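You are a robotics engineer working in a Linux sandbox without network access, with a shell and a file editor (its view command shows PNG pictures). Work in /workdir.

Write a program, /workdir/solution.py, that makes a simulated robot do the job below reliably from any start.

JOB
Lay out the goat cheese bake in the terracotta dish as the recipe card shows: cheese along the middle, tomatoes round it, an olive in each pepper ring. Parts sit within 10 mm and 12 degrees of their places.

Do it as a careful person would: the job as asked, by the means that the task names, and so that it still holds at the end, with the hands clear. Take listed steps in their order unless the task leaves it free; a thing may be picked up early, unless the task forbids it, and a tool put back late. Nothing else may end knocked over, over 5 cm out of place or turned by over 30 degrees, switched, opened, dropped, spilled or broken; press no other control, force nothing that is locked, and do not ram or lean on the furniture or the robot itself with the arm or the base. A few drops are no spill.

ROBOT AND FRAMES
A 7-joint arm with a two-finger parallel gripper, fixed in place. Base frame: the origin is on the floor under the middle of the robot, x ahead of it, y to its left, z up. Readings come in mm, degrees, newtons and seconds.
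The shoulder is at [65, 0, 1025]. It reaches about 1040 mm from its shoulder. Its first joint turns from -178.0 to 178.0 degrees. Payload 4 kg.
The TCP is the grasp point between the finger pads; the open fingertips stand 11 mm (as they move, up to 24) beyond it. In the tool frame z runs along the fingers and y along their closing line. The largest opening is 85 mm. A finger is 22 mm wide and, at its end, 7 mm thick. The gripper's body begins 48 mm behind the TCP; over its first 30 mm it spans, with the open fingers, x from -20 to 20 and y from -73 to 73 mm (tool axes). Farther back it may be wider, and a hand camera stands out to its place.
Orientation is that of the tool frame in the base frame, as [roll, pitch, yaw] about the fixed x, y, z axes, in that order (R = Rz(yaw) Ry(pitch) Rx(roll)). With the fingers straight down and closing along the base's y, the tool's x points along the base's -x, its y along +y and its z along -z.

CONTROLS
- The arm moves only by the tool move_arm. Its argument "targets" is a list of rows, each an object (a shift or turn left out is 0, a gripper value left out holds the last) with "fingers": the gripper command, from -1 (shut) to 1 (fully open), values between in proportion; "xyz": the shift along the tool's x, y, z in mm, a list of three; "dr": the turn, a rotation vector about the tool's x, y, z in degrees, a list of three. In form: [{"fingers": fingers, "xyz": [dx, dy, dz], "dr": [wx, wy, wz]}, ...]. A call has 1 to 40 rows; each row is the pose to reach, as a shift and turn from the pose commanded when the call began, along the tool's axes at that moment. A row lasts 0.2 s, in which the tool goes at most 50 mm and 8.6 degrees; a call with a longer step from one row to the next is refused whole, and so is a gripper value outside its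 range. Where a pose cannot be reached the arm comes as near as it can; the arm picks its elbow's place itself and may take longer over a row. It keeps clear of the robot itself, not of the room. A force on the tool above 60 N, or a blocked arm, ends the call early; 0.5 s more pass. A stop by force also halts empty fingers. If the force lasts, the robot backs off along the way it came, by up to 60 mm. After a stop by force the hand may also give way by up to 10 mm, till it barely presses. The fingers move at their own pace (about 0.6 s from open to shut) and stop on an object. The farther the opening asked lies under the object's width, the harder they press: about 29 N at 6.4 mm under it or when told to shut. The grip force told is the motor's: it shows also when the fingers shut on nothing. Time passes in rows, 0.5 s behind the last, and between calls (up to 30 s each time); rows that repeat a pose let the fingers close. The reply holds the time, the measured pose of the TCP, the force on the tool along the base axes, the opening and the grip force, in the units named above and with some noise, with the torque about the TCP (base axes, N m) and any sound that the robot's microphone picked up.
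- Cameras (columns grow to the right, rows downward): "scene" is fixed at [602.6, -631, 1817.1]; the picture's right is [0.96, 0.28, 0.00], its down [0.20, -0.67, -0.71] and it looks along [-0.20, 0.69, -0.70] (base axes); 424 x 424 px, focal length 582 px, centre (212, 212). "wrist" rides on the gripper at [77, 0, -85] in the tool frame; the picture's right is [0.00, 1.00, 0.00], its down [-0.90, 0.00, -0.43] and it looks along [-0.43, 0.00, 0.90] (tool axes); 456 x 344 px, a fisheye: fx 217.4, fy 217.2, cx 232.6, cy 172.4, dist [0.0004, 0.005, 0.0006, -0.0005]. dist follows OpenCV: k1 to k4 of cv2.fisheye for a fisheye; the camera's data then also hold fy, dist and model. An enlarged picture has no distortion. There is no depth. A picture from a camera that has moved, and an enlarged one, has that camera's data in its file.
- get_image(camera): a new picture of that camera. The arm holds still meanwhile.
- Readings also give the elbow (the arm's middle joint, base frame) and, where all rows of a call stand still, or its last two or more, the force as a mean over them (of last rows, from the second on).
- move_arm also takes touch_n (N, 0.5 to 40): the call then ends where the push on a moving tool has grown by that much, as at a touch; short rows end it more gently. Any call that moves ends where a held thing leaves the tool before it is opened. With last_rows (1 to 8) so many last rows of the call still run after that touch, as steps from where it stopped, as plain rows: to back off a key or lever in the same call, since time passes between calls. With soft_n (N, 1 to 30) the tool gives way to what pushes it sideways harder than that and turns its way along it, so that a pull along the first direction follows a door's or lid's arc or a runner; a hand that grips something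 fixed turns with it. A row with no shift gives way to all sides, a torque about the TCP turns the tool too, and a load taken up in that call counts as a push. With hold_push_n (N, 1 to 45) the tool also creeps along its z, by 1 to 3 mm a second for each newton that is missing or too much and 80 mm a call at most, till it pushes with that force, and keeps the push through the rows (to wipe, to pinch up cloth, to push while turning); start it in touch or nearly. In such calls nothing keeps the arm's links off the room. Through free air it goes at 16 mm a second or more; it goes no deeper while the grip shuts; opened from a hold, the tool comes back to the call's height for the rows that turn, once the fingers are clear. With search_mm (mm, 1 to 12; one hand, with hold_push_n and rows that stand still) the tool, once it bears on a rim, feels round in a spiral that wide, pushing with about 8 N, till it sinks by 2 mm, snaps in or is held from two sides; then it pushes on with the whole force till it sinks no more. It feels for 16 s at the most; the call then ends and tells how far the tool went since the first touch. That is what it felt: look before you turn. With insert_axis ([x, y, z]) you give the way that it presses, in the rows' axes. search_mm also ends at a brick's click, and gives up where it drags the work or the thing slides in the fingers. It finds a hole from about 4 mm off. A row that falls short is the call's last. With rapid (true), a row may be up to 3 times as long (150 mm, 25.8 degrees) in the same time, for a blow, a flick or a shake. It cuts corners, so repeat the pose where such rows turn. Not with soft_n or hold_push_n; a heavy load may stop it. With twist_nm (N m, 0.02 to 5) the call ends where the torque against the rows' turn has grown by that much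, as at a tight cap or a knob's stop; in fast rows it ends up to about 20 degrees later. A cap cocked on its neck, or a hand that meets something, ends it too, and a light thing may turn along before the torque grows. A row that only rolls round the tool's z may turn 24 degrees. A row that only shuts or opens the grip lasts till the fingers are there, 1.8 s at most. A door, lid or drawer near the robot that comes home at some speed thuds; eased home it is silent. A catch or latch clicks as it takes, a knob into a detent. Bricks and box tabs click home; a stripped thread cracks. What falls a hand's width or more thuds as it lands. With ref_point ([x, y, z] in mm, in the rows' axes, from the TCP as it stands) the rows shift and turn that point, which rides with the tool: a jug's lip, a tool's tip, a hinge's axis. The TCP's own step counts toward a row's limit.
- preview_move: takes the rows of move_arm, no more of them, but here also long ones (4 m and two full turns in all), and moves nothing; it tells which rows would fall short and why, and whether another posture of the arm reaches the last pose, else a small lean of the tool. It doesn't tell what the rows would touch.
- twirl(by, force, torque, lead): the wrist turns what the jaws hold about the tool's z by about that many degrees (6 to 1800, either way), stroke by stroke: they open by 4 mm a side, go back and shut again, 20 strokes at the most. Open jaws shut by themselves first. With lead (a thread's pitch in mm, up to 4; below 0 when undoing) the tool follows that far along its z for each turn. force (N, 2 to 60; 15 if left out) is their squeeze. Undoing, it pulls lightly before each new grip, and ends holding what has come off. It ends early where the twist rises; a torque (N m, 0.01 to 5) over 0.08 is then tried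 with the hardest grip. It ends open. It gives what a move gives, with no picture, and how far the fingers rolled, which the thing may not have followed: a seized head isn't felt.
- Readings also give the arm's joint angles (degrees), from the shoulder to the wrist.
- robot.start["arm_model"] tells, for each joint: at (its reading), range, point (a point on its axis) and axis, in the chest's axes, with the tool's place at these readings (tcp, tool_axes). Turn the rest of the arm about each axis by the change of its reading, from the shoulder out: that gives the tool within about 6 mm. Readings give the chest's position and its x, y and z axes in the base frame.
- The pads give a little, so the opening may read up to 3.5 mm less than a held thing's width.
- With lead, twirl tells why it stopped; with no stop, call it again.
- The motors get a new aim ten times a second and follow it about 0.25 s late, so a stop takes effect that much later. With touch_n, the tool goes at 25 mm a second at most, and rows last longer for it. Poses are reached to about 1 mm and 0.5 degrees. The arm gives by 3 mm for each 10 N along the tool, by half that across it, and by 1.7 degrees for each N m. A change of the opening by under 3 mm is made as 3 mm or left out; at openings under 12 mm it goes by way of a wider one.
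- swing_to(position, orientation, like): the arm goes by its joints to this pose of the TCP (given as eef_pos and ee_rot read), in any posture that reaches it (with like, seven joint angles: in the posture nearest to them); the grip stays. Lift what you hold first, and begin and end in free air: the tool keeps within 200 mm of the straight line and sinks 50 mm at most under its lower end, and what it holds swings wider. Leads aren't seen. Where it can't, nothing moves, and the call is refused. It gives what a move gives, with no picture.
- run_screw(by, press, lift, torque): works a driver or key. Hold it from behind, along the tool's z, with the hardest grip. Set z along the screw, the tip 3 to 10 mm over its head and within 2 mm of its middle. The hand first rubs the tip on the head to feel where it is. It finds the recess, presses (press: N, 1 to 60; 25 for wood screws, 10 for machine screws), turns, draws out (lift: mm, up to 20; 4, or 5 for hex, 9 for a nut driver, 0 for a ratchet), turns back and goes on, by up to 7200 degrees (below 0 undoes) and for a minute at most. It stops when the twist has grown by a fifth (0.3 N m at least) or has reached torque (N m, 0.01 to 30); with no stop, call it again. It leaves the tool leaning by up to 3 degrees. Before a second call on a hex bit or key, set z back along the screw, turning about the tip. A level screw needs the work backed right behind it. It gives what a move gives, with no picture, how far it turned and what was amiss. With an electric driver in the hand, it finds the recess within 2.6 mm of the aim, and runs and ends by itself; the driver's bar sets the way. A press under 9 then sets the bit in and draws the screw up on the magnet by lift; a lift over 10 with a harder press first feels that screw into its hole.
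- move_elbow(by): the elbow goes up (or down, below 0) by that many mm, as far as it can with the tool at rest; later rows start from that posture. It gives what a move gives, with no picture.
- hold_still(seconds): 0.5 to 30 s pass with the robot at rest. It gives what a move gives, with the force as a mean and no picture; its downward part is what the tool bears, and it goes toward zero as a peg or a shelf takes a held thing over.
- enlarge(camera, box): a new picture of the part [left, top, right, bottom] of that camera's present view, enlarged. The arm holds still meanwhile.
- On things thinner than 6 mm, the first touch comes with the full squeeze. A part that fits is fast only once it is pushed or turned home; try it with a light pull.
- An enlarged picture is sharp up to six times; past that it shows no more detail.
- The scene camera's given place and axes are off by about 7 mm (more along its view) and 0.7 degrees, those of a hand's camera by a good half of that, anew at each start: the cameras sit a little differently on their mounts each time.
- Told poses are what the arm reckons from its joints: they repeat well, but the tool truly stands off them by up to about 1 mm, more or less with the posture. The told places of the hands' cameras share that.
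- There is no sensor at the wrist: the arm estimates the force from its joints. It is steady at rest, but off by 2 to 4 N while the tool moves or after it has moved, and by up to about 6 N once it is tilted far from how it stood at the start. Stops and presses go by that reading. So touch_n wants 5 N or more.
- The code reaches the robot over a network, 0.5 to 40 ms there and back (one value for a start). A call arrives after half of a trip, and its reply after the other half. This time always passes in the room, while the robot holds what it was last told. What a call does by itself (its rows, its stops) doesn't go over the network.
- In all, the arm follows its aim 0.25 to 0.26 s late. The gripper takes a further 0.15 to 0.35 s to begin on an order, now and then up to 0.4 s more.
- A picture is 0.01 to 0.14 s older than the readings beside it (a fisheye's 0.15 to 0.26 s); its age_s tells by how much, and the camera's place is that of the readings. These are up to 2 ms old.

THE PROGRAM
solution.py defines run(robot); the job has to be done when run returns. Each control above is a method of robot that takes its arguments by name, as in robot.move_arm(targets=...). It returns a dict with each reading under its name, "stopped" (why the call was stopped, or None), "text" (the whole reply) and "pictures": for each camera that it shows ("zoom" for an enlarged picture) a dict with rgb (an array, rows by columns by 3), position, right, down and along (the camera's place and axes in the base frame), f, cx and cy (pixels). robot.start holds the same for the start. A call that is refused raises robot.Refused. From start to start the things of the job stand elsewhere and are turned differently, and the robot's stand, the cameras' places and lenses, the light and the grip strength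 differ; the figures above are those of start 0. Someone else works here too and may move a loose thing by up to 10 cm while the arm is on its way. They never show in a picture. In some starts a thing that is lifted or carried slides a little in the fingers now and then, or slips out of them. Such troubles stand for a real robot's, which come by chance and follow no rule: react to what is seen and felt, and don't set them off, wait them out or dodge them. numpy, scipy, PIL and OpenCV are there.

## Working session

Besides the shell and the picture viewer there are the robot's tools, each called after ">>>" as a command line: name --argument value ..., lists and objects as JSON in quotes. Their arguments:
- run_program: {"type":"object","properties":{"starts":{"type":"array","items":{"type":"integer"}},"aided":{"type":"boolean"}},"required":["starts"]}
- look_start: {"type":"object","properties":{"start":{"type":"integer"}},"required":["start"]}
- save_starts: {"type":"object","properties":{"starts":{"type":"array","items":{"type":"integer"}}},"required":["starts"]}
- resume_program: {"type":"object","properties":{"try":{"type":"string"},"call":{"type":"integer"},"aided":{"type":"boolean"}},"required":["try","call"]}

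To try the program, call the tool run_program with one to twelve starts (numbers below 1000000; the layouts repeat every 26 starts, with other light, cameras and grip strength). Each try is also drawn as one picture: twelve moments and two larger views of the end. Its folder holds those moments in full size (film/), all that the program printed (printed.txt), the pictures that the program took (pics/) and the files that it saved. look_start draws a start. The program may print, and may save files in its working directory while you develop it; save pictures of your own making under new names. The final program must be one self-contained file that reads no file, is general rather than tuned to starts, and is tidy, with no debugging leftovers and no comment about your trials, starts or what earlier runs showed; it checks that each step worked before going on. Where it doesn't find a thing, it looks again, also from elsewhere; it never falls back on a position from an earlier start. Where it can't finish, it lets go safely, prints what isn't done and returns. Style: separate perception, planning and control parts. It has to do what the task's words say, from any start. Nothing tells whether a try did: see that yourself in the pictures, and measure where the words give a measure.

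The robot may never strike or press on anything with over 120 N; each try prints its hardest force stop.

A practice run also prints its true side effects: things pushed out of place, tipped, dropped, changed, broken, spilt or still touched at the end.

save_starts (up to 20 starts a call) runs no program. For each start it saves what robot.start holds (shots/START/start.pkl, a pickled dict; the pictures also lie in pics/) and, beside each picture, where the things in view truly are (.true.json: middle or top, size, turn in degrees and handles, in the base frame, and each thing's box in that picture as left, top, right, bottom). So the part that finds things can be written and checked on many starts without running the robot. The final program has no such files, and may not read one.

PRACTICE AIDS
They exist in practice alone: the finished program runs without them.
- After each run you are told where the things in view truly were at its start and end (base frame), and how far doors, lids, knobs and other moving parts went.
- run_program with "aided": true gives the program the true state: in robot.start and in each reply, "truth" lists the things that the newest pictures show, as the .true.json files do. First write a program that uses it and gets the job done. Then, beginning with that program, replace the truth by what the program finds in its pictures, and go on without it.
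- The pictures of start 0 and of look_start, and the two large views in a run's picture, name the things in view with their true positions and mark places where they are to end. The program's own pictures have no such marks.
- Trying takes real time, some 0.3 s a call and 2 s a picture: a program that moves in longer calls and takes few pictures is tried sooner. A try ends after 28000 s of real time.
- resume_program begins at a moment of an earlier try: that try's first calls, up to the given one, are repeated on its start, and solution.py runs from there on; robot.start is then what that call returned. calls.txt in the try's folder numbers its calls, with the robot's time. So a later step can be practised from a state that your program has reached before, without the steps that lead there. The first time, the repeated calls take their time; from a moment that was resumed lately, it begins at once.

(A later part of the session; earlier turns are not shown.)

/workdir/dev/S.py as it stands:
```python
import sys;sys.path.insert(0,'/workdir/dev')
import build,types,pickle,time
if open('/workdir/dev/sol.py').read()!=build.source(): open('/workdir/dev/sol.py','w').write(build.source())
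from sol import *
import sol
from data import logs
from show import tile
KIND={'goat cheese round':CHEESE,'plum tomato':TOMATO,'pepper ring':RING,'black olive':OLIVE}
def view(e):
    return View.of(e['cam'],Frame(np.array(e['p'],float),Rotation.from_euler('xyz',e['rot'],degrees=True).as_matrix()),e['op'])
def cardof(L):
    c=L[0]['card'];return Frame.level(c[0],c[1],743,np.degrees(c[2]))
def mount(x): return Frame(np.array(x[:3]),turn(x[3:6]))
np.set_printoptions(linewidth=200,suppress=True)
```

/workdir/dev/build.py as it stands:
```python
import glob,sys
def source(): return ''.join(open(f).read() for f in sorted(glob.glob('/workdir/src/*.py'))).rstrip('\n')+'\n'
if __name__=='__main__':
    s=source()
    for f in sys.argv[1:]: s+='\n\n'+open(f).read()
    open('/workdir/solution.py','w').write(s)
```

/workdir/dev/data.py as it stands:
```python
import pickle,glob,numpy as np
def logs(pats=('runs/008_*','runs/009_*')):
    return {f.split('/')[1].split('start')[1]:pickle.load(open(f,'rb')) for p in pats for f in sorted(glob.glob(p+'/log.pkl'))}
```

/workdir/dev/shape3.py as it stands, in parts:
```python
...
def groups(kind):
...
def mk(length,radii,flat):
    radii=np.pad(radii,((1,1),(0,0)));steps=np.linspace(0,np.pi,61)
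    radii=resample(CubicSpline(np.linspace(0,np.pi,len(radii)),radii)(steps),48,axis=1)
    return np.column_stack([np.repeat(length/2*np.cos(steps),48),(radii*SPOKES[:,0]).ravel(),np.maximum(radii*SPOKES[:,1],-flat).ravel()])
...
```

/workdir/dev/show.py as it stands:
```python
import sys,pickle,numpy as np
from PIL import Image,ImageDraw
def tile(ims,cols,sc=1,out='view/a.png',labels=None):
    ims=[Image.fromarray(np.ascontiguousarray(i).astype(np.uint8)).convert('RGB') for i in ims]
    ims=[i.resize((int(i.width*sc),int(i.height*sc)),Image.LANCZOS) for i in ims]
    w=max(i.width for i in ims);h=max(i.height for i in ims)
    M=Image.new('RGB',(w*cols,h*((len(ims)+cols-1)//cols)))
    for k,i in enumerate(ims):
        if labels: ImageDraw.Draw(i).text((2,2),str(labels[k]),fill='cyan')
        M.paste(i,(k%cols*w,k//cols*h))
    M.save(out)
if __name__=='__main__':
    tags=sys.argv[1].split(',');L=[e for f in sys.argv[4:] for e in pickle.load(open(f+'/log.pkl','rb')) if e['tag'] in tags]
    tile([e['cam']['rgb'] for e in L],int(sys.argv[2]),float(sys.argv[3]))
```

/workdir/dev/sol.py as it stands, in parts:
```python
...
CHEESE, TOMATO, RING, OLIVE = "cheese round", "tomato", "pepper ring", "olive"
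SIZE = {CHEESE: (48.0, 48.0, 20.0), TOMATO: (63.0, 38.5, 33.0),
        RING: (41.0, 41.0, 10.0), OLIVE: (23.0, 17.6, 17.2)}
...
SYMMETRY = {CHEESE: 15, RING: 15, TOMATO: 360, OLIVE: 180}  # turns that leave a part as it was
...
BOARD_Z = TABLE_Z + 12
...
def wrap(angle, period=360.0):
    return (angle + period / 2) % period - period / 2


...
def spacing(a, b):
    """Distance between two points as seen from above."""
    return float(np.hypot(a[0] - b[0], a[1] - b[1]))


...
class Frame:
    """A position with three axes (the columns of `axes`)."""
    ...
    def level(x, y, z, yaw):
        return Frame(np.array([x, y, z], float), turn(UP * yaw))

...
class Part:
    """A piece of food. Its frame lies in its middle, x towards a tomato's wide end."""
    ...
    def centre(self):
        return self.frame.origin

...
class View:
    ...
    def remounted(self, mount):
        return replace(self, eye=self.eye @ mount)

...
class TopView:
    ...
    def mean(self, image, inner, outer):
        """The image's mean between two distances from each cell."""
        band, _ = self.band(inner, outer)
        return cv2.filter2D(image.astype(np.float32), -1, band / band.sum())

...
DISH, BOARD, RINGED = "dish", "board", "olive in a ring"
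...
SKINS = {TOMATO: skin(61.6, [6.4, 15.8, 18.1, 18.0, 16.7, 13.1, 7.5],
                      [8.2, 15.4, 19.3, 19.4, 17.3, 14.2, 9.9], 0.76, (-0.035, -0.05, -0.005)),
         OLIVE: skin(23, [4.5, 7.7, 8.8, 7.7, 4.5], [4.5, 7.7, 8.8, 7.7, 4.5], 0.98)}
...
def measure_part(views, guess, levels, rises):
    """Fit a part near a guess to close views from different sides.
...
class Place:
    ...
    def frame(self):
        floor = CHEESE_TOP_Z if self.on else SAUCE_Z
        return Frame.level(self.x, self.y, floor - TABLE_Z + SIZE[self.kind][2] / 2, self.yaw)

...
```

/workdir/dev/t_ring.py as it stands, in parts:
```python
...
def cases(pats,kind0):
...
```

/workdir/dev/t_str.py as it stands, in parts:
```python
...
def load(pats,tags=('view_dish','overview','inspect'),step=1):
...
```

```bash
cd /workdir; python3 dev/build.py; cat dev/shape3.py; echo ------; cat dev/exp25.py; echo ------; cat dev/t_tom2.py; echo -----; cat dev/t_ring.py | head -70
```

```text
from S import *
from scipy.signal import resample
import re
def groups(kind):
    out=[];name={TOMATO:'tomato',OLIVE:'olive'}[kind]
    for r in ('052_start0','052_start17','060_start3','060_start11'):
        L=pickle.load(open(f'/workdir/runs/{r}/log.pkl','rb'))
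        for l in open(f'/workdir/runs/{r}/printed.txt'):
            m=re.match(name+r' at \[ *([\d.]+) +([\d.]+) +([\d.]+) *\] yaw (\S+) tilt (\d+) pic (\d+)',l)
            if not m: continue
            x,y,z,yaw,tilt,i=map(float,m.groups());i=int(i);E=[]
            while i<len(L) and L[i]['tag']=='inspect' and L[i]['box'] is not None: E.append(L[i]);i+=1
            if len(E)>2: out.append(dict(run=r,c=np.array([x,y,z]),yaw=yaw,tilt=tilt,E=E))
    return out
def mk(length,radii,flat):
    radii=np.pad(radii,((1,1),(0,0)));steps=np.linspace(0,np.pi,61)
    radii=resample(CubicSpline(np.linspace(0,np.pi,len(radii)),radii)(steps),48,axis=1)
    return np.column_stack([np.repeat(length/2*np.cos(steps),48),(radii*SPOKES[:,0]).ravel(),np.maximum(radii*SPOKES[:,1],-flat).ravel()])
def vw(e): return view(e).remounted(mount(e['mount']))
def rolled(c,yaw,roll): return Frame(np.array(c,float),turn(UP*yaw)@turn([roll,0,0]))
if __name__=='__main__':
    kind={'t':TOMATO,'o':OLIVE}[sys.argv[1]];N,M=int(sys.argv[2]),int(sys.argv[3]);G=groups(kind)
    for g in G: g['V']=[vw(e) for e in g['E']];g['f']=rolled(g['c']+UP*.3,g['yaw'],0);g['off']=np.zeros((len(g['V']),2))
    print([(g['tilt'],len(g['V'])) for g in G])
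    Lx,W,H=SIZE[kind];base=np.sin(np.linspace(0,np.pi,N+2)[1:-1])[:,None]*np.ones(M)
    x=np.r_[Lx,H/2,(base*(W/2*.97)).ravel()];x0=x.copy()
    def sk(x): return mk(x[0],x[2:].reshape(N,M),x[1])
    def step(GG,reach,fs,free=True):
        global x
        S0=sol.SKINS[kind]=sk(x);D=np.stack([(sk(x+d)-S0)/.05 for d in np.eye(len(x))*.05],-1)
        nv=sum(len(g['V']) for g in GG);n=len(x)+6*len(GG)+2*nv;A=[];b=[];w=[];iv=len(x)+6*len(GG);P=np.zeros(n);pr=np.zeros(n)
        P[:len(x)]=1/(W/12)**2 if free else 1e8;pr[:len(x)]=(x-x0) if free else 0
        for k,g in enumerate(GG):
            f=g['f'];ip=len(x)+6*k;up=g['tilt']==0
            P[ip:ip+6]=1/np.array([1,1,1,.02,.02,.7] if up else [1,1,1,3,4,1.5])**2
            pr[ip:ip+3]=f.origin-g['c']-UP*.3*up;pr[ip+5]=wrap(f.yaw-g['yaw']);g['res']=[]
            if up: P[ip+2]=1/.3**2;pr[ip+2]=f.origin[2]-(BOARD_Z+H/2)
            for j,v in enumerate(g['V']):
                sh=v.eye.axes[:,:2]@g['off'][j];fv=f.shifted(sh)
                q,t=outline(kind,fv.inner(v.eye.origin));idx=((S0[None]-q[:,None])**2).sum(-1).argmin(1);p=fv.outer(q)
                e=Edges.near(v,kind,p,t@f.axes.T,reach);m=e.misses(p);gr=np.column_stack([(e.misses(p+d*.01)-m)/.01 for d in np.eye(3)])
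                a=np.zeros((len(q),n));a[:,:len(x)]=np.einsum('ij,ijk->ik',gr@f.axes,D[idx]);a[:,ip:ip+3]=gr;a[:,ip+3:ip+6]=np.cross(p-f.origin,gr)*np.pi/180
                a[:,iv:iv+2]=gr@v.eye.axes[:,:2];P[iv:iv+2]=1/.7**2;pr[iv:iv+2]=g['off'][j];iv+=2
                A.append(a);b.append(m);w.append(e.weights/(1+(m/fs)**2)**2/.5**2);g['res']+=list(abs(m[e.weights>.3]))
        A=np.concatenate(A);b=np.concatenate(b);w=np.concatenate(w)
        d=-np.linalg.solve(A.T*w@A+np.diag(P),A.T*w@b+P*pr);x=x+d[:len(x)];iv=len(x)+6*len(GG)
        for k,g in enumerate(GG):
            e=d[len(x)+6*k:][:6];g['f']=Frame(g['f'].origin+e[:3],turn(e[3:])@g['f'].axes);g['off']+=d[iv:iv+g['off'].size].reshape(-1,2);iv+=g['off'].size
        return np.percentile(np.concatenate([g['res'] for g in GG]),[50,75,90])
    s=W/38.5;U=[g for g in G if g['tilt']==0]
    for reach in (4,4,3,3,2,2,1.5,1.5): r=step(U,max(1.2,reach*s),reach*s/2)
    print('upright',r.round(2))
    for g in G:
        if g['tilt']:
            best=None
            for sg in (1,-1):
                g['f']=rolled(g['c'],g['yaw'],sg*g['tilt']);g['off']*=0
                for reach in (3,2,1.5,1.5): r=step([g],max(1.2,reach*s),reach*s/2,False)
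                if best is None or r[1]<best[0]: best=r[1],g['f'],g['off'].copy(),sg
                print(sg*g['tilt'],r[1].round(2),end='; ')
            _,g['f'],g['off'],g['sg']=best
    for reach in (2,2,1.5,1.5,1.2,1,1,1): r=step(G,max(1,reach*s),reach*s/3)
    print('\nall',r.round(2),x[:2].round(2));print(x[2:].reshape(N,M).round(1).tolist());S0=sk(x);print(S0.min(0).round(1),S0.max(0).round(1))
    print([(g['tilt'],round(np.degrees(np.arctan2(g['f'].axes[2,1],g['f'].axes[2,2]))),round(np.degrees(np.arcsin(g['f'].axes[2,0]))),np.median(g['res']).round(2)) for g in G])
    pickle.dump((x,N,M,[(g['f'].origin,g['f'].axes) for g in G]),open('/tmp/shape_%s.pkl'%sys.argv[1],'wb'))
------
def _look_pose(c,target,theta,phi,d):
    eye=target+d*(np.sin(np.radians(theta))*heading(phi)+np.cos(np.radians(theta))*UP);best=None
    for yaw in range(0,360,15):
        for lean in range(0,56,7):
            axes=pointing(yaw,np.cross(UP,heading(phi))*lean)
            tool=Frame(eye-axes@c.camera.seat.origin,axes);s=unit((tool@c.camera.seat).inner(target))
            if reach_margin(tool)>10 and abs(twist(tool))<125 and -.45<s[1]<.1 and s[2]>.85 and abs(s[0])<(.5 if s[1]<-.2 else .15) and tool.outer(hand_points(85.))[:,2].min()>792 and c.around().card_room(tool)>40 and card_distance(c.card,wrist(tool)+SHOULDER)>120:
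                cost=lean+abs(twist(tool))/10
                if not best or cost<best[0]: best=cost,tool
def inspect(c,kind,target,sets):
    for theta,phi in sets:
        _say('view',theta,phi)
        p=_look_pose(c,target,theta,phi,190 if kind==TOMATO else 150)
        if p is None: continue
        try:
            c.arm.rise(860);c.go(p);c.camera.zoom(target,SIZE[kind][0]/2+(12 if kind==TOMATO else 8))
        except Trouble as t: print('view',t)
def _truth(c,name,near):
    T=c.robot.get_image(camera='wrist')['truth']
    return min((t for t in T if name in t['name']),key=lambda t:spacing(t['centre'],near))
def survey(c,kind,name,near,steps,squeeze):
    arm=c.arm;np.set_printoptions(suppress=True,precision=1)
    c.go_to_view(near+240*UP,near);t=_truth(c,name,near)
    for k,(p,q) in enumerate(steps):
        ctr=np.array(t['centre'],float);print(kind,'at',ctr,'yaw',t['yaw'],'tilt',t['tilt'],'pic',len(_LOG))
        sets=[(0,0)]+[(35,a+17*k) for a in range(0,360,120)]+[(62,a+17*k) for a in range(0,360,40 if k==0 else 90)]
        inspect(c,kind,ctr,sets)
        c.go_to_view(ctr+240*UP,ctr)
        L=SIZE[kind][0];b=bearing(ctr-SHOULDER)
        if k==0: yaw=b+wrap(t['yaw']+90-b,180)
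        else: yaw=yaw+wrap(t['yaw']+90-yaw,180)
        beyond=6 if kind==TOMATO else 1
        def tool(pitch,up=0):
            ax=pointing(yaw,0*UP)@turn([0,pitch,0]);return Frame(ctr+UP*up+ax@[0,0,beyond-fingertip(L)],ax)
        ar=c.around();pick=tool(p)
        low=lambda f:f.outer(hand_points(L))[:,2].min()-(ctr[2]-SIZE[kind][2]/2)
        pick=pick.shifted(UP*max(0,.8-low(pick)));put=Frame(ctr+turn(pick.axes[:,1]*(q-p))@(pick.origin-ctr),tool(q).axes).shifted(UP*(2 if kind==TOMATO else .5));put=put.shifted(UP*max(0,.8-low(put)))
        print(' low',round(low(pick),1),round(low(put),1),'reach',round(reach_margin(pick)),round(reach_margin(put)),'raised',round(pick.origin[2]-tool(p).origin[2],1),round(put.origin[2]-tool(q).origin[2],1))
        hover=backed(pick,55);c.go(hover.shifted(UP*50),L+14);arm.slide(hover);print(' short',round(arm.feel_to(pick,5),1))
        arm.open_to(L-squeeze);r=arm.reading;print(' grip %.1f>%.1f:%.1f'%(arm.aimed_opening,r['opening'],r['gripper_force']))
        arm.slide(arm.pose.shifted(UP*8),4);arm.slide(arm.pose.shifted(UP*30),20);arm.travel(put.shifted(UP*38),ar,30)
        t=_truth(c,name,ctr);r=arm.reading;print(' turned',p,q,'tilt',t['tilt'],'op %.1f:%.1f'%(r['opening'],r['gripper_force']))
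        print(' short',round(arm.feel_to(put,4),1));arm.release();arm.rise(860);c.go_to_view(ctr+240*UP,ctr);t=_truth(c,name,ctr)
    print(kind,'at',t['centre'],'yaw',t['yaw'],'tilt',t['tilt'])
def run(robot):
    c=Cook(robot);c.prepare()
    T=robot.start['truth']
    for kind,name,steps,sq in ((TOMATO,'tomato',[(40,-20),(55,-30),(40,-20),(40,-20),(40,-20),(40,-20),(55,-30)],8.0),(OLIVE,'olive',[(30,-15)]*8,4.2)):
        parts=[np.array(t['centre'],float) for t in T if name in t['name']];others=[np.array(t['centre'],float) for t in T]
        near=max(parts,key=lambda p:min(spacing(p,o) for o in others if spacing(p,o)>1)-abs(spacing(p,SHOULDER)-520)/5)
        try:
            spots=[c.board.outer([x,y,0]) for x in (-85,-40,0,40,85) for y in (-70,0,70)]
            spot=max(spots,key=lambda p:min(130,min(spacing(p,o) for o in others))-abs(spacing(p,SHOULDER)-480)/10)
            part,nb=c.inspect(Part(kind,Frame.level(*near,0)),0);ar=c.around(nb)
            b=bearing(spot-SHOULDER);goals=[(Frame.level(*spot[:2],BOARD_Z+SIZE[kind][2]/2,b+a),0) for a in (0,180)]
            plan=plan_transfer(part,goals,ar);c.transfer(plan);near=plan.result.centre
            survey(c,kind,name,near,steps,sq)
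            if kind==TOMATO:
                part,nb=c.inspect(Part(kind,Frame.level(*near,0)),3);c.transfer(plan_transfer(part,[(plan.part.frame,0)],c.around(nb)))
        except Trouble as t: print('TROUBLE',t);c.withdraw()
------
from t_tom import *
import ast
def ev(tag):
    for grp,sel in (('tray',lambda c:c['tag']=='inspect'),('dish',lambda c:c['tag']!='inspect')):
        R=[]
        for c,V in D:
            if not sel(c): continue
            g=Part(TOMATO,Frame.level(*c['g'][0][:2],c['t']['centre'][2]+.4,0));p=measure_part(V,g,[c['t']['centre'][2]-16.1],[0])
            R.append([wrap(p.frame.yaw-c['t']['yaw']),spacing(p.centre,c['t']['centre']),p.score])
        R=np.array(R);y=wrap(R[:,0],180)
        print(tag,grp,len(R),'flip',(abs(R[:,0])>90).sum(),'yaw mean %.1f sd %.1f max %.1f'%(y.mean(),y.std(),abs(y).max()),'xy',np.percentile(R[:,1],[50,95,100]).round(1),'sc',np.percentile(R[:,2],[0,5,50]).round(2),flush=True)
D=[(c,views(c)) for c in C]
if __name__=='__main__':
    for a in sys.argv[1:]:
        w,f=ast.literal_eval(a);sol.INSIDE[TOMATO]=w;sol.FAINT_EDGE[TOMATO]=f;ev(a)
-----
from S import *
import glob
from PIL import Image
def cases(pats,kind0):
    C=[]
    for pat in pats:
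      for d in sorted(glob.glob(pat)):
        try: L=pickle.load(open(d+'/log.pkl','rb'));F=pickle.load(open(d+'/fits.pkl','rb'))['fits']
        except Exception: continue
        for name,idx,kind,g0,ga,r0,ra,sc in F:
            if kind==kind0 and name=='measure_part' and sc>.35 and None not in idx:
                T=[t for t in L[idx[-1]]['truth'] or [] if KIND.get(t['name'])==kind]
                if not T: continue
                t=min(T,key=lambda t:np.linalg.norm(r0-t['centre']))
                if spacing(r0,t['centre'])>12: continue
                C.append(dict(run=d[5:],tag=L[idx[0]]['tag'],E=[L[i] for i in idx],g=(g0,ga),r=(r0,ra),t=t,sc=sc))
    return C
if __name__=='__main__':
    for kind in SIZE:
        C=cases(['runs/013_*','runs/025_*'],kind);pickle.dump(C,open('/tmp/cases_%s.pkl'%kind[:3],'wb'))
        for tag in sorted({c['tag'] for c in C}):
            e=np.array([c['r'][0]-c['t']['centre'] for c in C if c['tag']==tag]);print(kind,tag,len(e),'z',np.percentile(e[:,2],[0,10,50,90,100]).round(1),'xy',np.percentile(np.hypot(*e.T[:2]),[50,90,100]).round(1))
```

```bash
cd /workdir; cat dev/shim.py; echo -----; cat dev/exp_base.py; echo ----; cat dev/S.py; cat dev/ed.py; cat dev/t_plan.py; ls runs | tail -30
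```

```text
# ---- development logging (not part of the final program) ----
import pickle as _pickle, time as _time, traceback as _tb
_LOG=[];_TXT=open('trace.txt','w');_STATE={}
_KIND={'goat cheese round':CHEESE,'plum tomato':TOMATO,'pepper ring':RING,'black olive':OLIVE}
def _say(*a): print('%6.1f'%_STATE.get('clock',0),*a,file=_TXT,flush=True)
def _vs(part):
    T=[t for t in _STATE.get('truth') or [] if _KIND.get(t['name'])==part.kind]
    s='%s %s yaw %.0f tilt %.0f sc %.2f'%(part.kind[:6],part.centre.round(1),part.frame.yaw,part.frame.tilt,part.score)
    if T:
        t=min(T,key=lambda t:np.linalg.norm(part.centre-t['centre']))
        s+=' | err %s dyaw %.0f truetilt %.0f'%((part.centre-t['centre']).round(1),0 if part.kind in ROUND else wrap(part.frame.yaw-t['yaw'],360 if part.kind==TOMATO else 180),t['tilt'])
    return s
def _held(r):
    if r['gripper_force']<1 or not r.get('truth'): return ''
    tool=Frame(np.array(r['eef_pos'],float),Rotation.from_euler('xyz',r['ee_rot'],degrees=True).as_matrix())
    t=min(r['truth'],key=lambda t:np.linalg.norm(tool.inner(t['centre'])-[0,0,15]))
    return 'HELD %s yaw %.0f tilt %.0f'%(tool.inner(t['centre']).round(1),wrap(t['yaw']-tool.yaw),t['tilt'])
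class _Robot:
    def __init__(s,r): s._r=r;s.start=r.start;s.Refused=r.Refused;s.n=0
    def __getattr__(s,name):
        f=getattr(s._r,name)
        def call(**kw):
            s.n+=1;r=f(**kw);_STATE['clock']=r.get('clock',_STATE.get('clock',0))
            if r.get('truth'): _STATE['truth']=r['truth']
            if name in('get_image','enlarge'):
                who=[fr.name for fr in _tb.extract_stack() if fr.name in vars(Cook)]
                _LOG.append(dict(n=s.n,tag=who[-1],who=who,cam=list(r['pictures'].values())[-1] if name=='get_image' else r['pictures']['zoom'],truth=r.get('truth'),p=_STATE['cook'].arm.reading['eef_pos'],rot=_STATE['cook'].arm.reading['ee_rot'],op=_STATE['cook'].arm.reading['opening'],box=kw.get('box'),mount=_STATE['cook'].camera.mount.origin.tolist()+turn_vector(_STATE['cook'].camera.mount.axes).tolist()))
                _say('  #%d pic'%s.n,len(_LOG)-1,who[-1])
            else:
                snd=[l for l in r['text'].split('\n') if 'sound' in l.lower() or 'thud' in l.lower()]
                _say('  #%d'%s.n,name,len(kw.get('targets',[])),'T' if 'touch_n' in kw else '',r['eef_pos'],'F',r['contact_force'],'op %.1f/%.1f'%(r['opening'],_STATE['cook'].arm.aimed_opening),'g',r['gripper_force'],'j7',','.join('%d'%r['joint angles'][k] for k in (0,1,2,6)),(r['stopped'] or '')[:60],*snd,_held(r))
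            return r
        return call
def _wrap(name,show):
    f=globals()[name]
    def g(*a,**k):
        r=f(*a,**k);_say(name,show(r,*a));return r
    globals()[name]=g
def _idx(views): return [next((i for i in range(len(_LOG)-1,-1,-1) if _LOG[i]['cam'] is v.picture),None) for v in views]
_FITS=[]
def _fit(name):
    def show(r,views,guess,*_):
        _FITS.append((name,_idx(views),guess.kind,guess.frame.origin,guess.frame.axes,r.frame.origin,r.frame.axes,r.score));return _vs(r)
    _wrap(name,show)
_fit('measure_part');_fit('recheck_part')
def _dish(d):
    T=[t for t in _STATE.get('truth') or [] if 'dish' in t['name']]
    return '%s %.1f'%(d.origin[:2].round(1),d.yaw)+(' | err %s %.1f'%((d.origin-T[0]['centre'])[:2].round(1),wrap(d.yaw-T[0]['yaw'],180)) if T else '')
_wrap('measure_dish',lambda r,*a:_dish(r[0])+' sup %.2f'%r[1])
_wrap('measure_mount',lambda r,*a:'%s %s '%(r[0].origin.round(1),turn_vector(r[0].axes).round(2))+_dish(r[1])+' sup %.2f'%r[2])
_wrap('find_parts',lambda r,v,k,*a:k+' '+' '.join('(%d,%d)%.2f'%(*p.centre[:2],p.score) for p in r))
_PLANS=[]
def _fr(f): return None if f is None else (f.origin,f.axes)
def _plan(r,part,goals,ar):
    pp=lambda p:(p.kind,_fr(p.frame),p.score)
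    _PLANS.append(dict(t=_STATE['clock'],part=pp(part),goals=[(_fr(g),c) for g,c in goals],card=_fr(ar.card),dish=_fr(ar.dish),board=_fr(ar.board),placed=[pp(p) for p in ar.placed],loose=[pp(p) for p in ar.loose],shunned=[_fr(p) for p in ar.shunned]))
    if r.cost==np.inf: return 'NONE'
    return 'w %.1f open %.1f cost %.1f/%.1f pick tilt %.0f tw %.0f put tilt %.0f tw %.0f room %.1f %.1f nb %d%s'%(r.grip.width,r.opening,r.grip.cost,r.cost,r.pick.tilt,twist(r.pick),r.put.tilt,twist(r.put),ar.room(r.pick.outer(hand_points(r.opening))),ar.room(r.put.outer(hand_points(r.grip.width+RELEASE_GAP))),len(ar.loose),' NUDGE'*int(r.is_nudge))
_pt=plan_transfer;_pd=plan_detour
def plan_transfer(*a,**k):
    r=_pt(*a,**k)
    if not _STATE.get('detour'): _say('plan_transfer',_plan(r,*a))
    return r
def plan_detour(part,spots,goals,ar):
    _STATE['detour']=1;r=_pd(part,spots,goals,ar);_STATE['detour']=0;_say('plan_detour',len(spots),_plan(r,part,goals,ar));return r
_init=Cook.__init__
def _i(s,r): _STATE['cook']=s;_init(s,r)
Cook.__init__=_i
_fill=Cook.fill;_SNAP={}
def _snap(c):
    pp=lambda p:(p.kind,_fr(p.frame),p.score)
    return dict(card=_fr(c.card),dish=_fr(c.dish),board=_fr(c.board),wood=c.wood,loose={k:[pp(p) for p in v] for k,v in c.loose.items()},placed={c.places.index(k):pp(p) for k,p in c.placed.items()},vacated=[pp(p) for p in c.vacated],mount=_fr(c.camera.mount),tries=list(c.tries.values()))
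def _restore(c,d):
    fr=lambda f:f and Frame(*f);pp=lambda p:Part(p[0],fr(p[1]),p[2])
    c.card,c.dish,c.board,c.wood=fr(d['card']),fr(d['dish']),fr(d['board']),d['wood'];c.camera.mount=fr(d['mount'])
    c.loose={k:[pp(p) for p in v] for k,v in d['loose'].items()};c.placed={c.places[k]:pp(p) for k,p in d['placed'].items()};c.vacated=[pp(p) for p in d['vacated']]
def _resume(folder,call):
    def prepare(c): _restore(c,_pickle.load(open('/workdir/runs/%s/snap.pkl'%folder,'rb'))[call])
    Cook.prepare=prepare;_STATE['resume']=1
def _f(s,place):
    _say('==== FILL',place,'after call',s.robot.n);_SNAP[s.robot.n]=_snap(s)
    try: _fill(s,place)
    except Trouble as t: _say('TROUBLE',t);raise
    _say('RESULT',place,np.round(place.error(s.placed[place].frame),1) if place in s.placed else None)
Cook.fill=_f
_run=run
def run(robot):
    np.set_printoptions(suppress=True);t0=_time.process_time()
    rb=_Robot(robot)
    if _STATE.get('resume'): rb.start=robot.get_image(camera='wrist')|robot.hold_still(seconds=.5)|{'pictures':robot.get_image(camera='wrist')['pictures']}
    try: _run(rb)
    finally:
        if _STATE.get('truth'):
            T=_STATE['truth']+robot.get_image(camera='scene')['truth'];T=list({(t['name'],*t['centre']):t for t in T}.values());d=[t for t in T if 'dish' in t['name']][-1];c=_STATE['cook']
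            D=Frame.level(*d['centre'][:2],TABLE_Z,c.dish.yaw+wrap(d['yaw']-c.dish.yaw,180));out=[];worst=[0,0]
            for pl in recipe():
                g=D@pl.frame;t=min((t for t in T if _KIND.get(t['name'])==pl.kind),key=lambda t:spacing(t['centre'],g.origin));e=np.linalg.norm(g.origin-t['centre']);a=t['tilt'] if pl.kind in ROUND else abs(wrap(t['yaw']-g.yaw,180))
                worst=[max(worst[0],e),max(worst[1],a)];out.append('%s%.0f/%.0f%s'%(pl.kind[0],e,a,'r%d'%t['tilt'] if t['tilt']>6 else ''))
            _say('END worst %.1f %.1f :'%tuple(worst),*out)
        _say('cpu',_time.process_time()-t0);c=_STATE['cook']
        _pickle.dump(_SNAP,open('snap.pkl','wb'));_pickle.dump(_LOG,open('log.pkl','wb'));_pickle.dump(dict(fits=_FITS,plans=_PLANS,card=c.card and (c.card.origin,c.card.axes),wood=c.wood),open('fits.pkl','wb'))
-----
class X:
    def __init__(s,robot):
        s.r=robot;s.arm=Arm(robot);s.around=Surroundings(Frame.level(5000,5000,0,45));s.truth=robot.start.get('truth');np.set_printoptions(suppress=True,precision=1)
    def see(s):
        s.truth=s.r.get_image(camera='wrist')['truth']
    def thing(s,name,near):
        return min((t for t in s.truth if name in t['name']),key=lambda t:spacing(t['centre'],near))
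    def down(s,xy,z,yaw,period=180,bias=0):
        b=bearing(np.array([xy[0],xy[1],0])-SHOULDER)+bias
        return Frame(np.array([xy[0],xy[1],z],float),pointing(b+wrap(yaw-b,period),np.zeros(3)))
    def go(s,p): s.arm.travel(p,s.around)
    def st(s):
        r=s.arm.reading;return '%.1f>%.1f:%.1f%s'%(s.arm.aimed_opening,r['opening'],r['gripper_force'],'!' if r['stopped'] else '')
    def wait(s,t=1.0):
        s.arm.reading=s.r.hold_still(seconds=t)
    def set(s,o):
        s.arm.aimed_opening=o;s.arm.follow([s.arm.pose]);a=s.st();s.wait();return a+' ~'+s.st().split('>')[1]
----
import sys;sys.path.insert(0,'/workdir/dev')
import build,types,pickle,time
if open('/workdir/dev/sol.py').read()!=build.source(): open('/workdir/dev/sol.py','w').write(build.source())
from sol import *
import sol
from data import logs
from show import tile
KIND={'goat cheese round':CHEESE,'plum tomato':TOMATO,'pepper ring':RING,'black olive':OLIVE}
def view(e):
    return View.of(e['cam'],Frame(np.array(e['p'],float),Rotation.from_euler('xyz',e['rot'],degrees=True).as_matrix()),e['op'])
def cardof(L):
    c=L[0]['card'];return Frame.level(c[0],c[1],743,np.degrees(c[2]))
def mount(x): return Frame(np.array(x[:3]),turn(x[3:6]))
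np.set_printoptions(linewidth=200,suppress=True)
def sub(f,old,new):
    s=open(f).read();assert s.count(old)==1,(f,old,s.count(old));open(f,'w').write(s.replace(old,new))
def between(f,a,b,new):
    s=open(f).read();i=s.index(a);j=s.index(b,i);open(f,'w').write(s[:i]+new+s[j:])
H,R,F,P,C,J=['/workdir/src/%s.py'%n for n in ('a_head','b_perception','c_fitting','d_planning','e_control','f_job')];S='/workdir/dev/shim.py'
from S import *
import json
for s in range(26):
    st=pickle.load(open('shots/%d/start.pkl'%s,'rb'));T=json.load(open('shots/%d/pics/000_scene.true.json'%s))
    T=T if isinstance(T,list) else [v for v in T.values() if isinstance(v,list) and v and isinstance(v[0],dict)][0]
    card=find_card(View.of(st['pictures']['scene']));t=T[0];w=card.yaw-55;dish=Frame.level(*t['centre'][:2],740,w+wrap(t['yaw']-w,180))
    tool=Frame(np.array(st['eef_pos']),Rotation.from_euler('xyz',st['ee_rot'],degrees=True).as_matrix());seat=tool.inverse()@View.of(st['pictures']['wrist']).eye
    P=[Part(KIND[t['name']],Frame.level(*t['centre'],t['yaw'])) for t in T if t['name'] in KIND]
    c=Cook.__new__(Cook);c.card=card;c.dish=dish;c.board=None;c.placed={};c.shunned=[];c.vacated=[];c.loose={};out=[];t0=time.time()
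    for pl in recipe():
        p=next(p for p in P if p.kind==pl.kind);P.remove(p);ar=c.around();G=c.goals(pl)
        try: d=VIEW_DISTANCE[p.kind];plan_view(seat,p.centre+d*UP,p.centre,ar,baseline=.42*d);g=(dish@pl.frame).origin;plan_view(seat,g+d*UP,g,ar,baseline=.42*d)
        except Trouble: out.append('NOVIEW')
        q=plan_transfer(p,G,ar);o='%s%.0f'%(pl.kind[0],q.cost)
        if q.cost>16: o+='>%.0f'%plan_detour(p,c.free_spots(p),G,ar).cost
        elif pl.kind==TOMATO and s<2: o+='(%.1f %.1f)'%(pl.error((dish.inverse()@q.result.frame))[0],ar.room(q.put.outer(hand_points(42.5))))
        out.append(o);c.placed[pl]=Part(pl.kind,pl.frame);c.vacated.append(np.r_[p.centre[:2],p.foot])
    print(s,*out,'%.0fs'%(time.time()-t0),flush=True)
047_start45
047_start47
047_start48
047_start50
047_start51
047_start52
047_start53
047_start54
047_start55
047_start56
047_start8
048_start17
048_start52
049_start52
050_start17
050_start52
051_start52
052_start0
052_start17
053_start52
054_start52
055_start52
056_start52
057_start52
058_start52
059_start14
059_start17
059_start3
060_start11
060_start3
```

```bash
cd /workdir; cat dev/t_tom.py; cat > dev/mkcases.py <<'E'
from t_ring import *
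for kind in (TOMATO,OLIVE):
    C=cases(['runs/047_*','runs/034_*','runs/04[2-6]_*','runs/03[5-9]_*'],kind)
    import collections
    print(kind,len(C),collections.Counter((c['tag'],c['t']['tilt']>6,c['t']['centre'][2]>775) for c in C))
    print([(c['run'],c['tag'],c['t']['tilt'],round(c['t']['centre'][2]),round(c['sc'],2)) for c in C if c['t']['tilt']>15])
    pickle.dump(C,open('/tmp/c2_%s.pkl'%kind[:3],'wb'))
E
cd /workdir; time python3 dev/mkcases.py; du -sh /tmp/c2_*; free -g | head -2
```

```text
from S import *
from t_ring import cases
from PIL import Image
import os
if not os.path.exists('/tmp/tomall.pkl'): pickle.dump(cases(['runs/030_*'],TOMATO),open('/tmp/tomall.pkl','wb'))
C=pickle.load(open('/tmp/tomall.pkl','rb'))
def views(c): return [view(e).remounted(mount(e['mount'])) for e in c['E']]
def draw(c,frame,R=3.8):
    out=[]
    for v in views(c):
        t=c['t'];f=Frame.level(*t['centre'],t['yaw'])
        x,y=np.meshgrid(np.arange(-42,42,1/R),np.arange(30,-30,-1/R));P=f.outer(np.stack([x,y,0*x],-1))
        im=(sample(v.picture['rgb'],v.project(P))*1.3).clip(0,255).astype(np.uint8);pts,_=outline(TOMATO,frame.inner(v.eye.origin));pts=f.inner(frame.outer(pts))
        e=f.inner(v.eye.origin);pts=e+(pts-e)*(e[2]/(e[2]-pts[:,2:]))
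        for p in pts: cv2.circle(im,(int((p[0]+42)*R),int((30-p[1])*R)),1,(0,255,255),-1)
        cv2.putText(im,'%s s%.2f dy%.0f'%(c['run'][9:],c['sc'],wrap(frame.yaw-t['yaw'])),(2,12),0,.45,(255,255,0),1);out.append(im)
    return np.hstack(out)
if __name__=='__main__':
    B=sorted(C,key=lambda c:-abs(wrap(Frame(*c['r']).yaw-c['t']['yaw'],180)))
    B=[c for c in B if c['tag']=='inspect'][:4]+[c for c in B if c['tag']!='inspect'][:4]
    W=[draw(c,Frame(*c['r'])) for c in B]
    Image.fromarray(np.vstack([np.hstack(W[i:i+2]) for i in range(0,8,2)])).save('view/a.png')
tomato 625 Counter({('inspect', False, False): 290, ('view_dish', False, False): 286, ('inspect', True, False): 20, ('view_dish', True, True): 14, ('inspect', True, True): 12, ('view_dish', True, False): 3})
[('047_start44', 'inspect', 158, 759, np.float64(0.56)), ('047_start44', 'view_dish', 158, 767, np.float64(0.51)), ('047_start50', 'inspect', 123, 768, np.float64(0.54)), ('047_start50', 'inspect', 123, 768, np.float64(0.61)), ('047_start50', 'inspect', 123, 768, np.float64(0.5)), ('047_start50', 'inspect', 123, 768, np.float64(0.54)), ('047_start50', 'inspect', 50, 781, np.float64(0.37)), ('047_start50', 'inspect', 50, 781, np.float64(0.42)), ('047_start50', 'inspect', 50, 781, np.float64(0.42)), ('047_start50', 'view_dish', 50, 781, np.float64(0.36)), ('047_start50', 'inspect', 50, 781, np.float64(0.4)), ('047_start50', 'inspect', 50, 781, np.float64(0.45)), ('047_start50', 'view_dish', 50, 781, np.float64(0.35)), ('047_start50', 'view_dish', 50, 781, np.float64(0.36)), ('047_start50', 'inspect', 123, 768, np.float64(0.51)), ('047_start50', 'inspect', 50, 781, np.float64(0.35)), ('047_start50', 'inspect', 50, 781, np.float64(0.39)), ('047_start50', 'inspect', 50, 781, np.float64(0.4)), ('047_start50',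 'inspect', 50, 781, np.float64(0.41)), ('047_start50', 'inspect', 123, 768, np.float64(0.59)), ('047_start50', 'view_dish', 50, 781, np.float64(0.38)), ('047_start50', 'view_dish', 50, 781, np.float64(0.37)), ('047_start50', 'inspect', 123, 768, np.float64(0.53)), ('047_start50', 'view_dish', 50, 781, np.float64(0.36)), ('047_start50', 'inspect', 123, 768, np.float64(0.54)), ('047_start50', 'inspect', 50, 781, np.float64(0.39)), ('047_start50', 'inspect', 50, 781, np.float64(0.43)), ('047_start50', 'inspect', 50, 781, np.float64(0.44)), ('047_start50', 'inspect', 123, 768, np.float64(0.56)), ('047_start50', 'view_dish', 47, 781, np.float64(0.38)), ('047_start50', 'view_dish', 47, 781, np.float64(0.36)), ('047_start50', 'view_dish', 47, 781, np.float64(0.36)), ('047_start50', 'view_dish', 47, 781, np.float64(0.38)), ('047_start50', 'inspect', 123, 768, np.float64(0.49)), ('047_start50', 'inspect', 123, 768, np.float64(0.54)), ('047_start50', 'view_dish', 47, 781, np.float64(0.38)), ('047_start50', 'view_dish', 47, 781, np.float64(0.39)), ('047_start50', 'inspect', 123, 768, np.float64(0.59)), ('047_start50', 'inspect', 123, 768, np.float64(0.51)), ('047_start50', 'inspect', 123, 768, np.float64(0.52)), ('047_start50', 'inspect', 123, 768, np.float64(0.62)), ('047_start50', 'inspect', 123, 768, np.float64(0.48)), ('047_start50', 'view_dish', 47, 781, np.float64(0.37)), ('047_start50', 'view_dish', 47, 781, np.float64(0.39)), ('047_start50', 'inspect', 123, 768, np.float64(0.52)), ('047_start8', 'inspect', 166, 759, np.float64(0.53)), ('047_start8', 'view_dish', 166, 767, np.float64(0.53)), ('034_start22', 'inspect', 117, 761, np.float64(0.59)), ('034_start22', 'view_dish', 117, 768, np.float64(0.48))]
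olive 337 Counter({('inspect', False, True): 147, ('inspect', False, False): 144, ('inspect', True, False): 32, ('inspect', True, True): 14})
[('047_start52', 'inspect', 19, 749, np.float64(0.78)), ('047_start52', 'inspect', 125, 748, np.float64(0.81)), ('047_start52', 'inspect', 125, 779, np.float64(0.65)), ('047_start54', 'inspect', 104, 748, np.float64(0.57)), ('047_start54', 'inspect', 104, 780, np.float64(0.76)), ('047_start54', 'inspect', 104, 780, np.float64(0.74)), ('047_start54', 'inspect', 104, 748, np.float64(0.64)), ('047_start54', 'inspect', 104, 780, np.float64(0.86)), ('034_start12', 'inspect', 143, 748, np.float64(0.7)), ('034_start12', 'inspect', 143, 779, np.float64(0.68)), ('034_start12', 'inspect', 143, 779, np.float64(0.89)), ('034_start12', 'inspect', 143, 760, np.float64(0.84)), ('034_start12', 'inspect', 143, 779, np.float64(0.72)), ('042_start17', 'inspect', 70, 760, np.float64(0.64)), ('042_start17', 'inspect', 70, 780, np.float64(0.76)), ('042_start22', 'inspect', 167, 759, np.float64(0.66)), ('042_start22', 'inspect', 167, 759, np.float64(0.65)), ('042_start22', 'inspect', 167, 759, np.float64(0.76)), ('042_start22', 'inspect', 167, 759, np.float64(0.63)), ('042_start22', 'inspect', 167, 759, np.float64(0.66)), ('042_start22', 'inspect', 167, 759, np.float64(0.77)), ('042_start22', 'inspect', 167, 759, np.float64(0.62)), ('042_start22', 'inspect', 167, 759, np.float64(0.56)), ('042_start22', 'inspect', 167, 759, np.float64(0.76)), ('042_start22', 'inspect', 167, 759, np.float64(0.67)), ('042_start22', 'inspect', 167, 759, np.float64(0.65)), ('042_start22', 'inspect', 167, 759, np.float64(0.75)), ('043_start22', 'inspect', 167, 759, np.float64(0.66)), ('043_start22', 'inspect', 167, 759, np.float64(0.75)), ('043_start22', 'inspect', 167, 760, np.float64(0.87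)), ('043_start22', 'inspect', 150, 779, np.float64(0.66)), ('043_start22', 'inspect', 150, 779, np.float64(0.84)), ('043_start22', 'inspect', 150, 759, np.float64(0.91)), ('043_start22', 'inspect', 149, 759, np.float64(0.84)), ('043_start22', 'inspect', 149, 779, np.float64(0.74)), ('044_start19', 'inspect', 82, 763, np.float64(0.58)), ('044_start19', 'inspect', 84, 763, np.float64(0.53)), ('044_start19', 'inspect', 83, 762, np.float64(0.5)), ('044_start19', 'inspect', 68, 748, np.float64(0.83)), ('044_start19', 'inspect', 68, 780, np.float64(0.78)), ('045_start41', 'inspect', 75, 749, np.float64(0.61)), ('045_start41', 'inspect', 54, 749, np.float64(0.61)), ('045_start41', 'inspect', 54, 780, np.float64(0.79)), ('045_start46', 'inspect', 125, 748, np.float64(0.79)), ('045_start46', 'inspect', 125, 748, np.float64(0.74)), ('045_start46', 'inspect', 125, 779, np.float64(0.63))]
401M	/tmp/c2_oli.pkl
698M	/tmp/c2_tom.pkl
               total        used        free      shared  buff/cache   available
Mem:               3           0           1           0           2           3
real	0m14.471s
user	0m4.871s
sys	0m6.827s
```

```bash
cd /workdir; cat > dev/trim.py <<'E'
from S import *
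for k in ('tom','oli'):
    C=pickle.load(open('/tmp/c2_%s.pkl'%k,'rb'));out=[];cnt={}
    for c in C:
        key=(c['run'],c['tag'],c['t']['tilt']>6,c['t']['centre'][2]>775 if k=='oli' else 0);cnt[key]=cnt.get(key,0)+1
        if cnt[key]<=(3 if key[2] else 2):
            for e in c['E']: e['truth']=None
            out.append(c)
    pickle.dump(out,open('/tmp/c3_%s.pkl'%k,'wb'));print(k,len(out))
E
python3 dev/trim.py; rm /tmp/c2_*; cat > dev/t_skin.py <<'E'
from S import *
from shape3 import mk
def new(kind):
    x,N,M,_=pickle.load(open('/tmp/shape_%s.pkl'%kind[0],'rb'));return mk(x[0],x[2:].reshape(N,M),x[1])
def views(c): return [view(e).remounted(mount(e['mount'])) for e in c['E']]
def ev(kind,C,tag):
    grp={}
    for c in C:
        if c['t']['tilt']>6: continue
        z=c['t']['centre'][2];V=views(c)
        g=Part(kind,Frame.level(*c['g'][0][:2],z+.4,0));p=measure_part(V,g,[z+.4-SIZE[kind][2]/2],[0])
        grp.setdefault(c['tag']+str(z>775),[]).append([wrap(p.frame.yaw-c['t']['yaw']),spacing(p.centre,c['t']['centre']),p.score,p.centre[2]-z])
    for k,R in grp.items():
        R=np.array(R);y=wrap(R[:,0],180)
        print(tag,k,len(R),'flip',(abs(R[:,0])>90).sum(),'yaw mean %.1f sd %.1f max %.1f'%(y.mean(),y.std(),abs(y).max()),'xy',np.percentile(R[:,1],[50,95,100]).round(1),'sc',np.percentile(R[:,2],[0,5,50]).round(2),flush=True)
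if __name__=='__main__':
    kind={'t':TOMATO,'o':OLIVE}[sys.argv[1]];C=pickle.load(open('/tmp/c3_%s.pkl'%kind[:3],'rb'))
    ev(kind,C,'old');sol.SKINS[kind]=new(kind);sol.SYMMETRY[kind]=360
    sol.SKINS[RINGED]=sol.SKINS[OLIVE]*(1-2.4/np.array(SIZE[OLIVE]));ev(kind,C,'new')
E
export OMP_NUM_THREADS=1 OPENBLAS_NUM_THREADS=1; (time python3 dev/t_skin.py t) > /tmp/a.txt 2>&1 & (time python3 dev/t_skin.py o) > /tmp/b.txt 2>&1; wait; cat /tmp/a.txt /tmp/b.txt
```

```text
tom 168
oli 189
old inspectFalse 78 flip 1 yaw mean -0.2 sd 1.3 max 10.5 xy [1.  1.9 2.4] sc [0.47 0.7  0.77]
old view_dishFalse 78 flip 0 yaw mean -0.4 sd 0.7 max 2.3 xy [1.2 2.1 2.4] sc [0.44 0.63 0.74]
new inspectFalse 78 flip 0 yaw mean -0.3 sd 0.9 max 3.0 xy [1.2 2.  2.4] sc [0.42 0.61 0.69]
new view_dishFalse 78 flip 0 yaw mean -0.2 sd 0.9 max 2.4 xy [1.1 1.9 2.2] sc [0.51 0.56 0.64]

real	1m22.042s
user	1m19.630s
sys	0m1.189s
old inspectFalse 77 flip 33 yaw mean 0.6 sd 0.9 max 4.6 xy [1.1 2.  3. ] sc [0.64 0.76 0.86]
old inspectTrue 78 flip 22 yaw mean -0.2 sd 1.5 max 7.0 xy [1.2 2.  2.5] sc [0.67 0.75 0.85]
new inspectFalse 77 flip 1 yaw mean 0.5 sd 1.0 max 4.2 xy [1.1 2.  3.1] sc [0.66 0.79 0.88]
new inspectTrue 78 flip 11 yaw mean 0.1 sd 1.8 max 7.7 xy [1.2 2.1 2.5] sc [0.62 0.73 0.83]

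real	1m23.485s
user	1m21.257s
sys	0m1.355s
```

```bash
cd /workdir; python3 - <<'E'
s=open('dev/shape3.py').read()
s=s.replace("G=groups(kind)\n","G=groups(kind)\n    if len(sys.argv)>4:\n        CC=[c for c in pickle.load(open('/tmp/c3_%s.pkl'%kind[:3],'rb')) if c['t']['tilt']==0 and not (kind==OLIVE and c['t']['centre'][2]>775)][::int(sys.argv[4])]\n        G+=[dict(run=c['run'],c=np.array(c['t']['centre'],float),yaw=c['t']['yaw'],tilt=0,E=c['E'],reg=1) for c in CC];del CC\n")
s=s.replace("pr[ip+2]=f.origin[2]-(BOARD_Z+H/2)","pr[ip+2]=f.origin[2]-(g['c'][2]+.4 if g.get('reg') else BOARD_Z+H/2)")
s=s.replace("P[ip:ip+6]=1/np.array([1,1,1,.02,.02,.7] if up","P[ip:ip+6]=1/np.array([1.5,1.5,1,.02,.02,.7] if up")
s=s.replace("'/tmp/shape_%s.pkl'%sys.argv[1]","'/tmp/shape2_%s.pkl'%sys.argv[1]")
s=s.replace("a=np.zeros((len(q),n))","a=np.zeros((len(q),n),np.float32)")
open('dev/shape4.py','w').write(s)
E
export OMP_NUM_THREADS=2; time python3 dev/shape4.py t 7 8 3 2>&1 | cut -c1-1500 | grep -v '^\[(0'; sed -i "s#/tmp/shape_%s#/tmp/shape2_%s#; s/ev(kind,C,'old');//" dev/t_skin.py; python3 dev/t_skin.py t
```

```text
upright [0.2  0.41 0.75]
155.0 0.89; -155.0 0.71; 158.0 0.67; -158.0 0.75; 64.0 0.68; -64.0 1.04; 64.0 0.62; -64.0 0.79; 158.0 0.71; -158.0 0.85; 155.0 0.78; -155.0 0.63; 155.0 0.79; -155.0 0.65; 110.0 1.09; -110.0 0.71; 45.0 1.02; -45.0 0.71; 
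all [0.19 0.4  0.7 ] [61.75 16.16]
[[-0.2, 4.6, 3.4, 7.9, 8.2, 7.4, 10.1, 8.9], [13.9, 13.8, 11.6, 14.3, 15.4, 13.5, 13.9, 16.7], [17.7, 15.8, 15.1, 16.6, 19.0, 14.7, 9.5, 19.5], [17.7, 16.4, 15.5, 17.2, 19.0, 18.2, 17.0, 19.8], [16.6, 15.3, 13.6, 15.8, 16.8, 17.6, 17.7, 17.1], [13.1, 12.2, 10.1, 12.3, 13.7, 14.2, 15.1, 13.9], [7.5, 6.6, 4.7, 6.5, 9.2, 9.3, 8.4, 6.4]]
[-30.9 -19.4 -16.2] [30.9 18.9 15.6]
new inspectFalse 78 flip 0 yaw mean 0.0 sd 0.5 max 2.2 xy [1.  1.9 2.2] sc [0.47 0.71 0.82]
new view_dishFalse 78 flip 0 yaw mean 0.0 sd 0.7 max 2.9 xy [1.2 1.8 2. ] sc [0.45 0.62 0.76]
real	0m23.616s
user	0m29.558s
sys	0m1.319s
```

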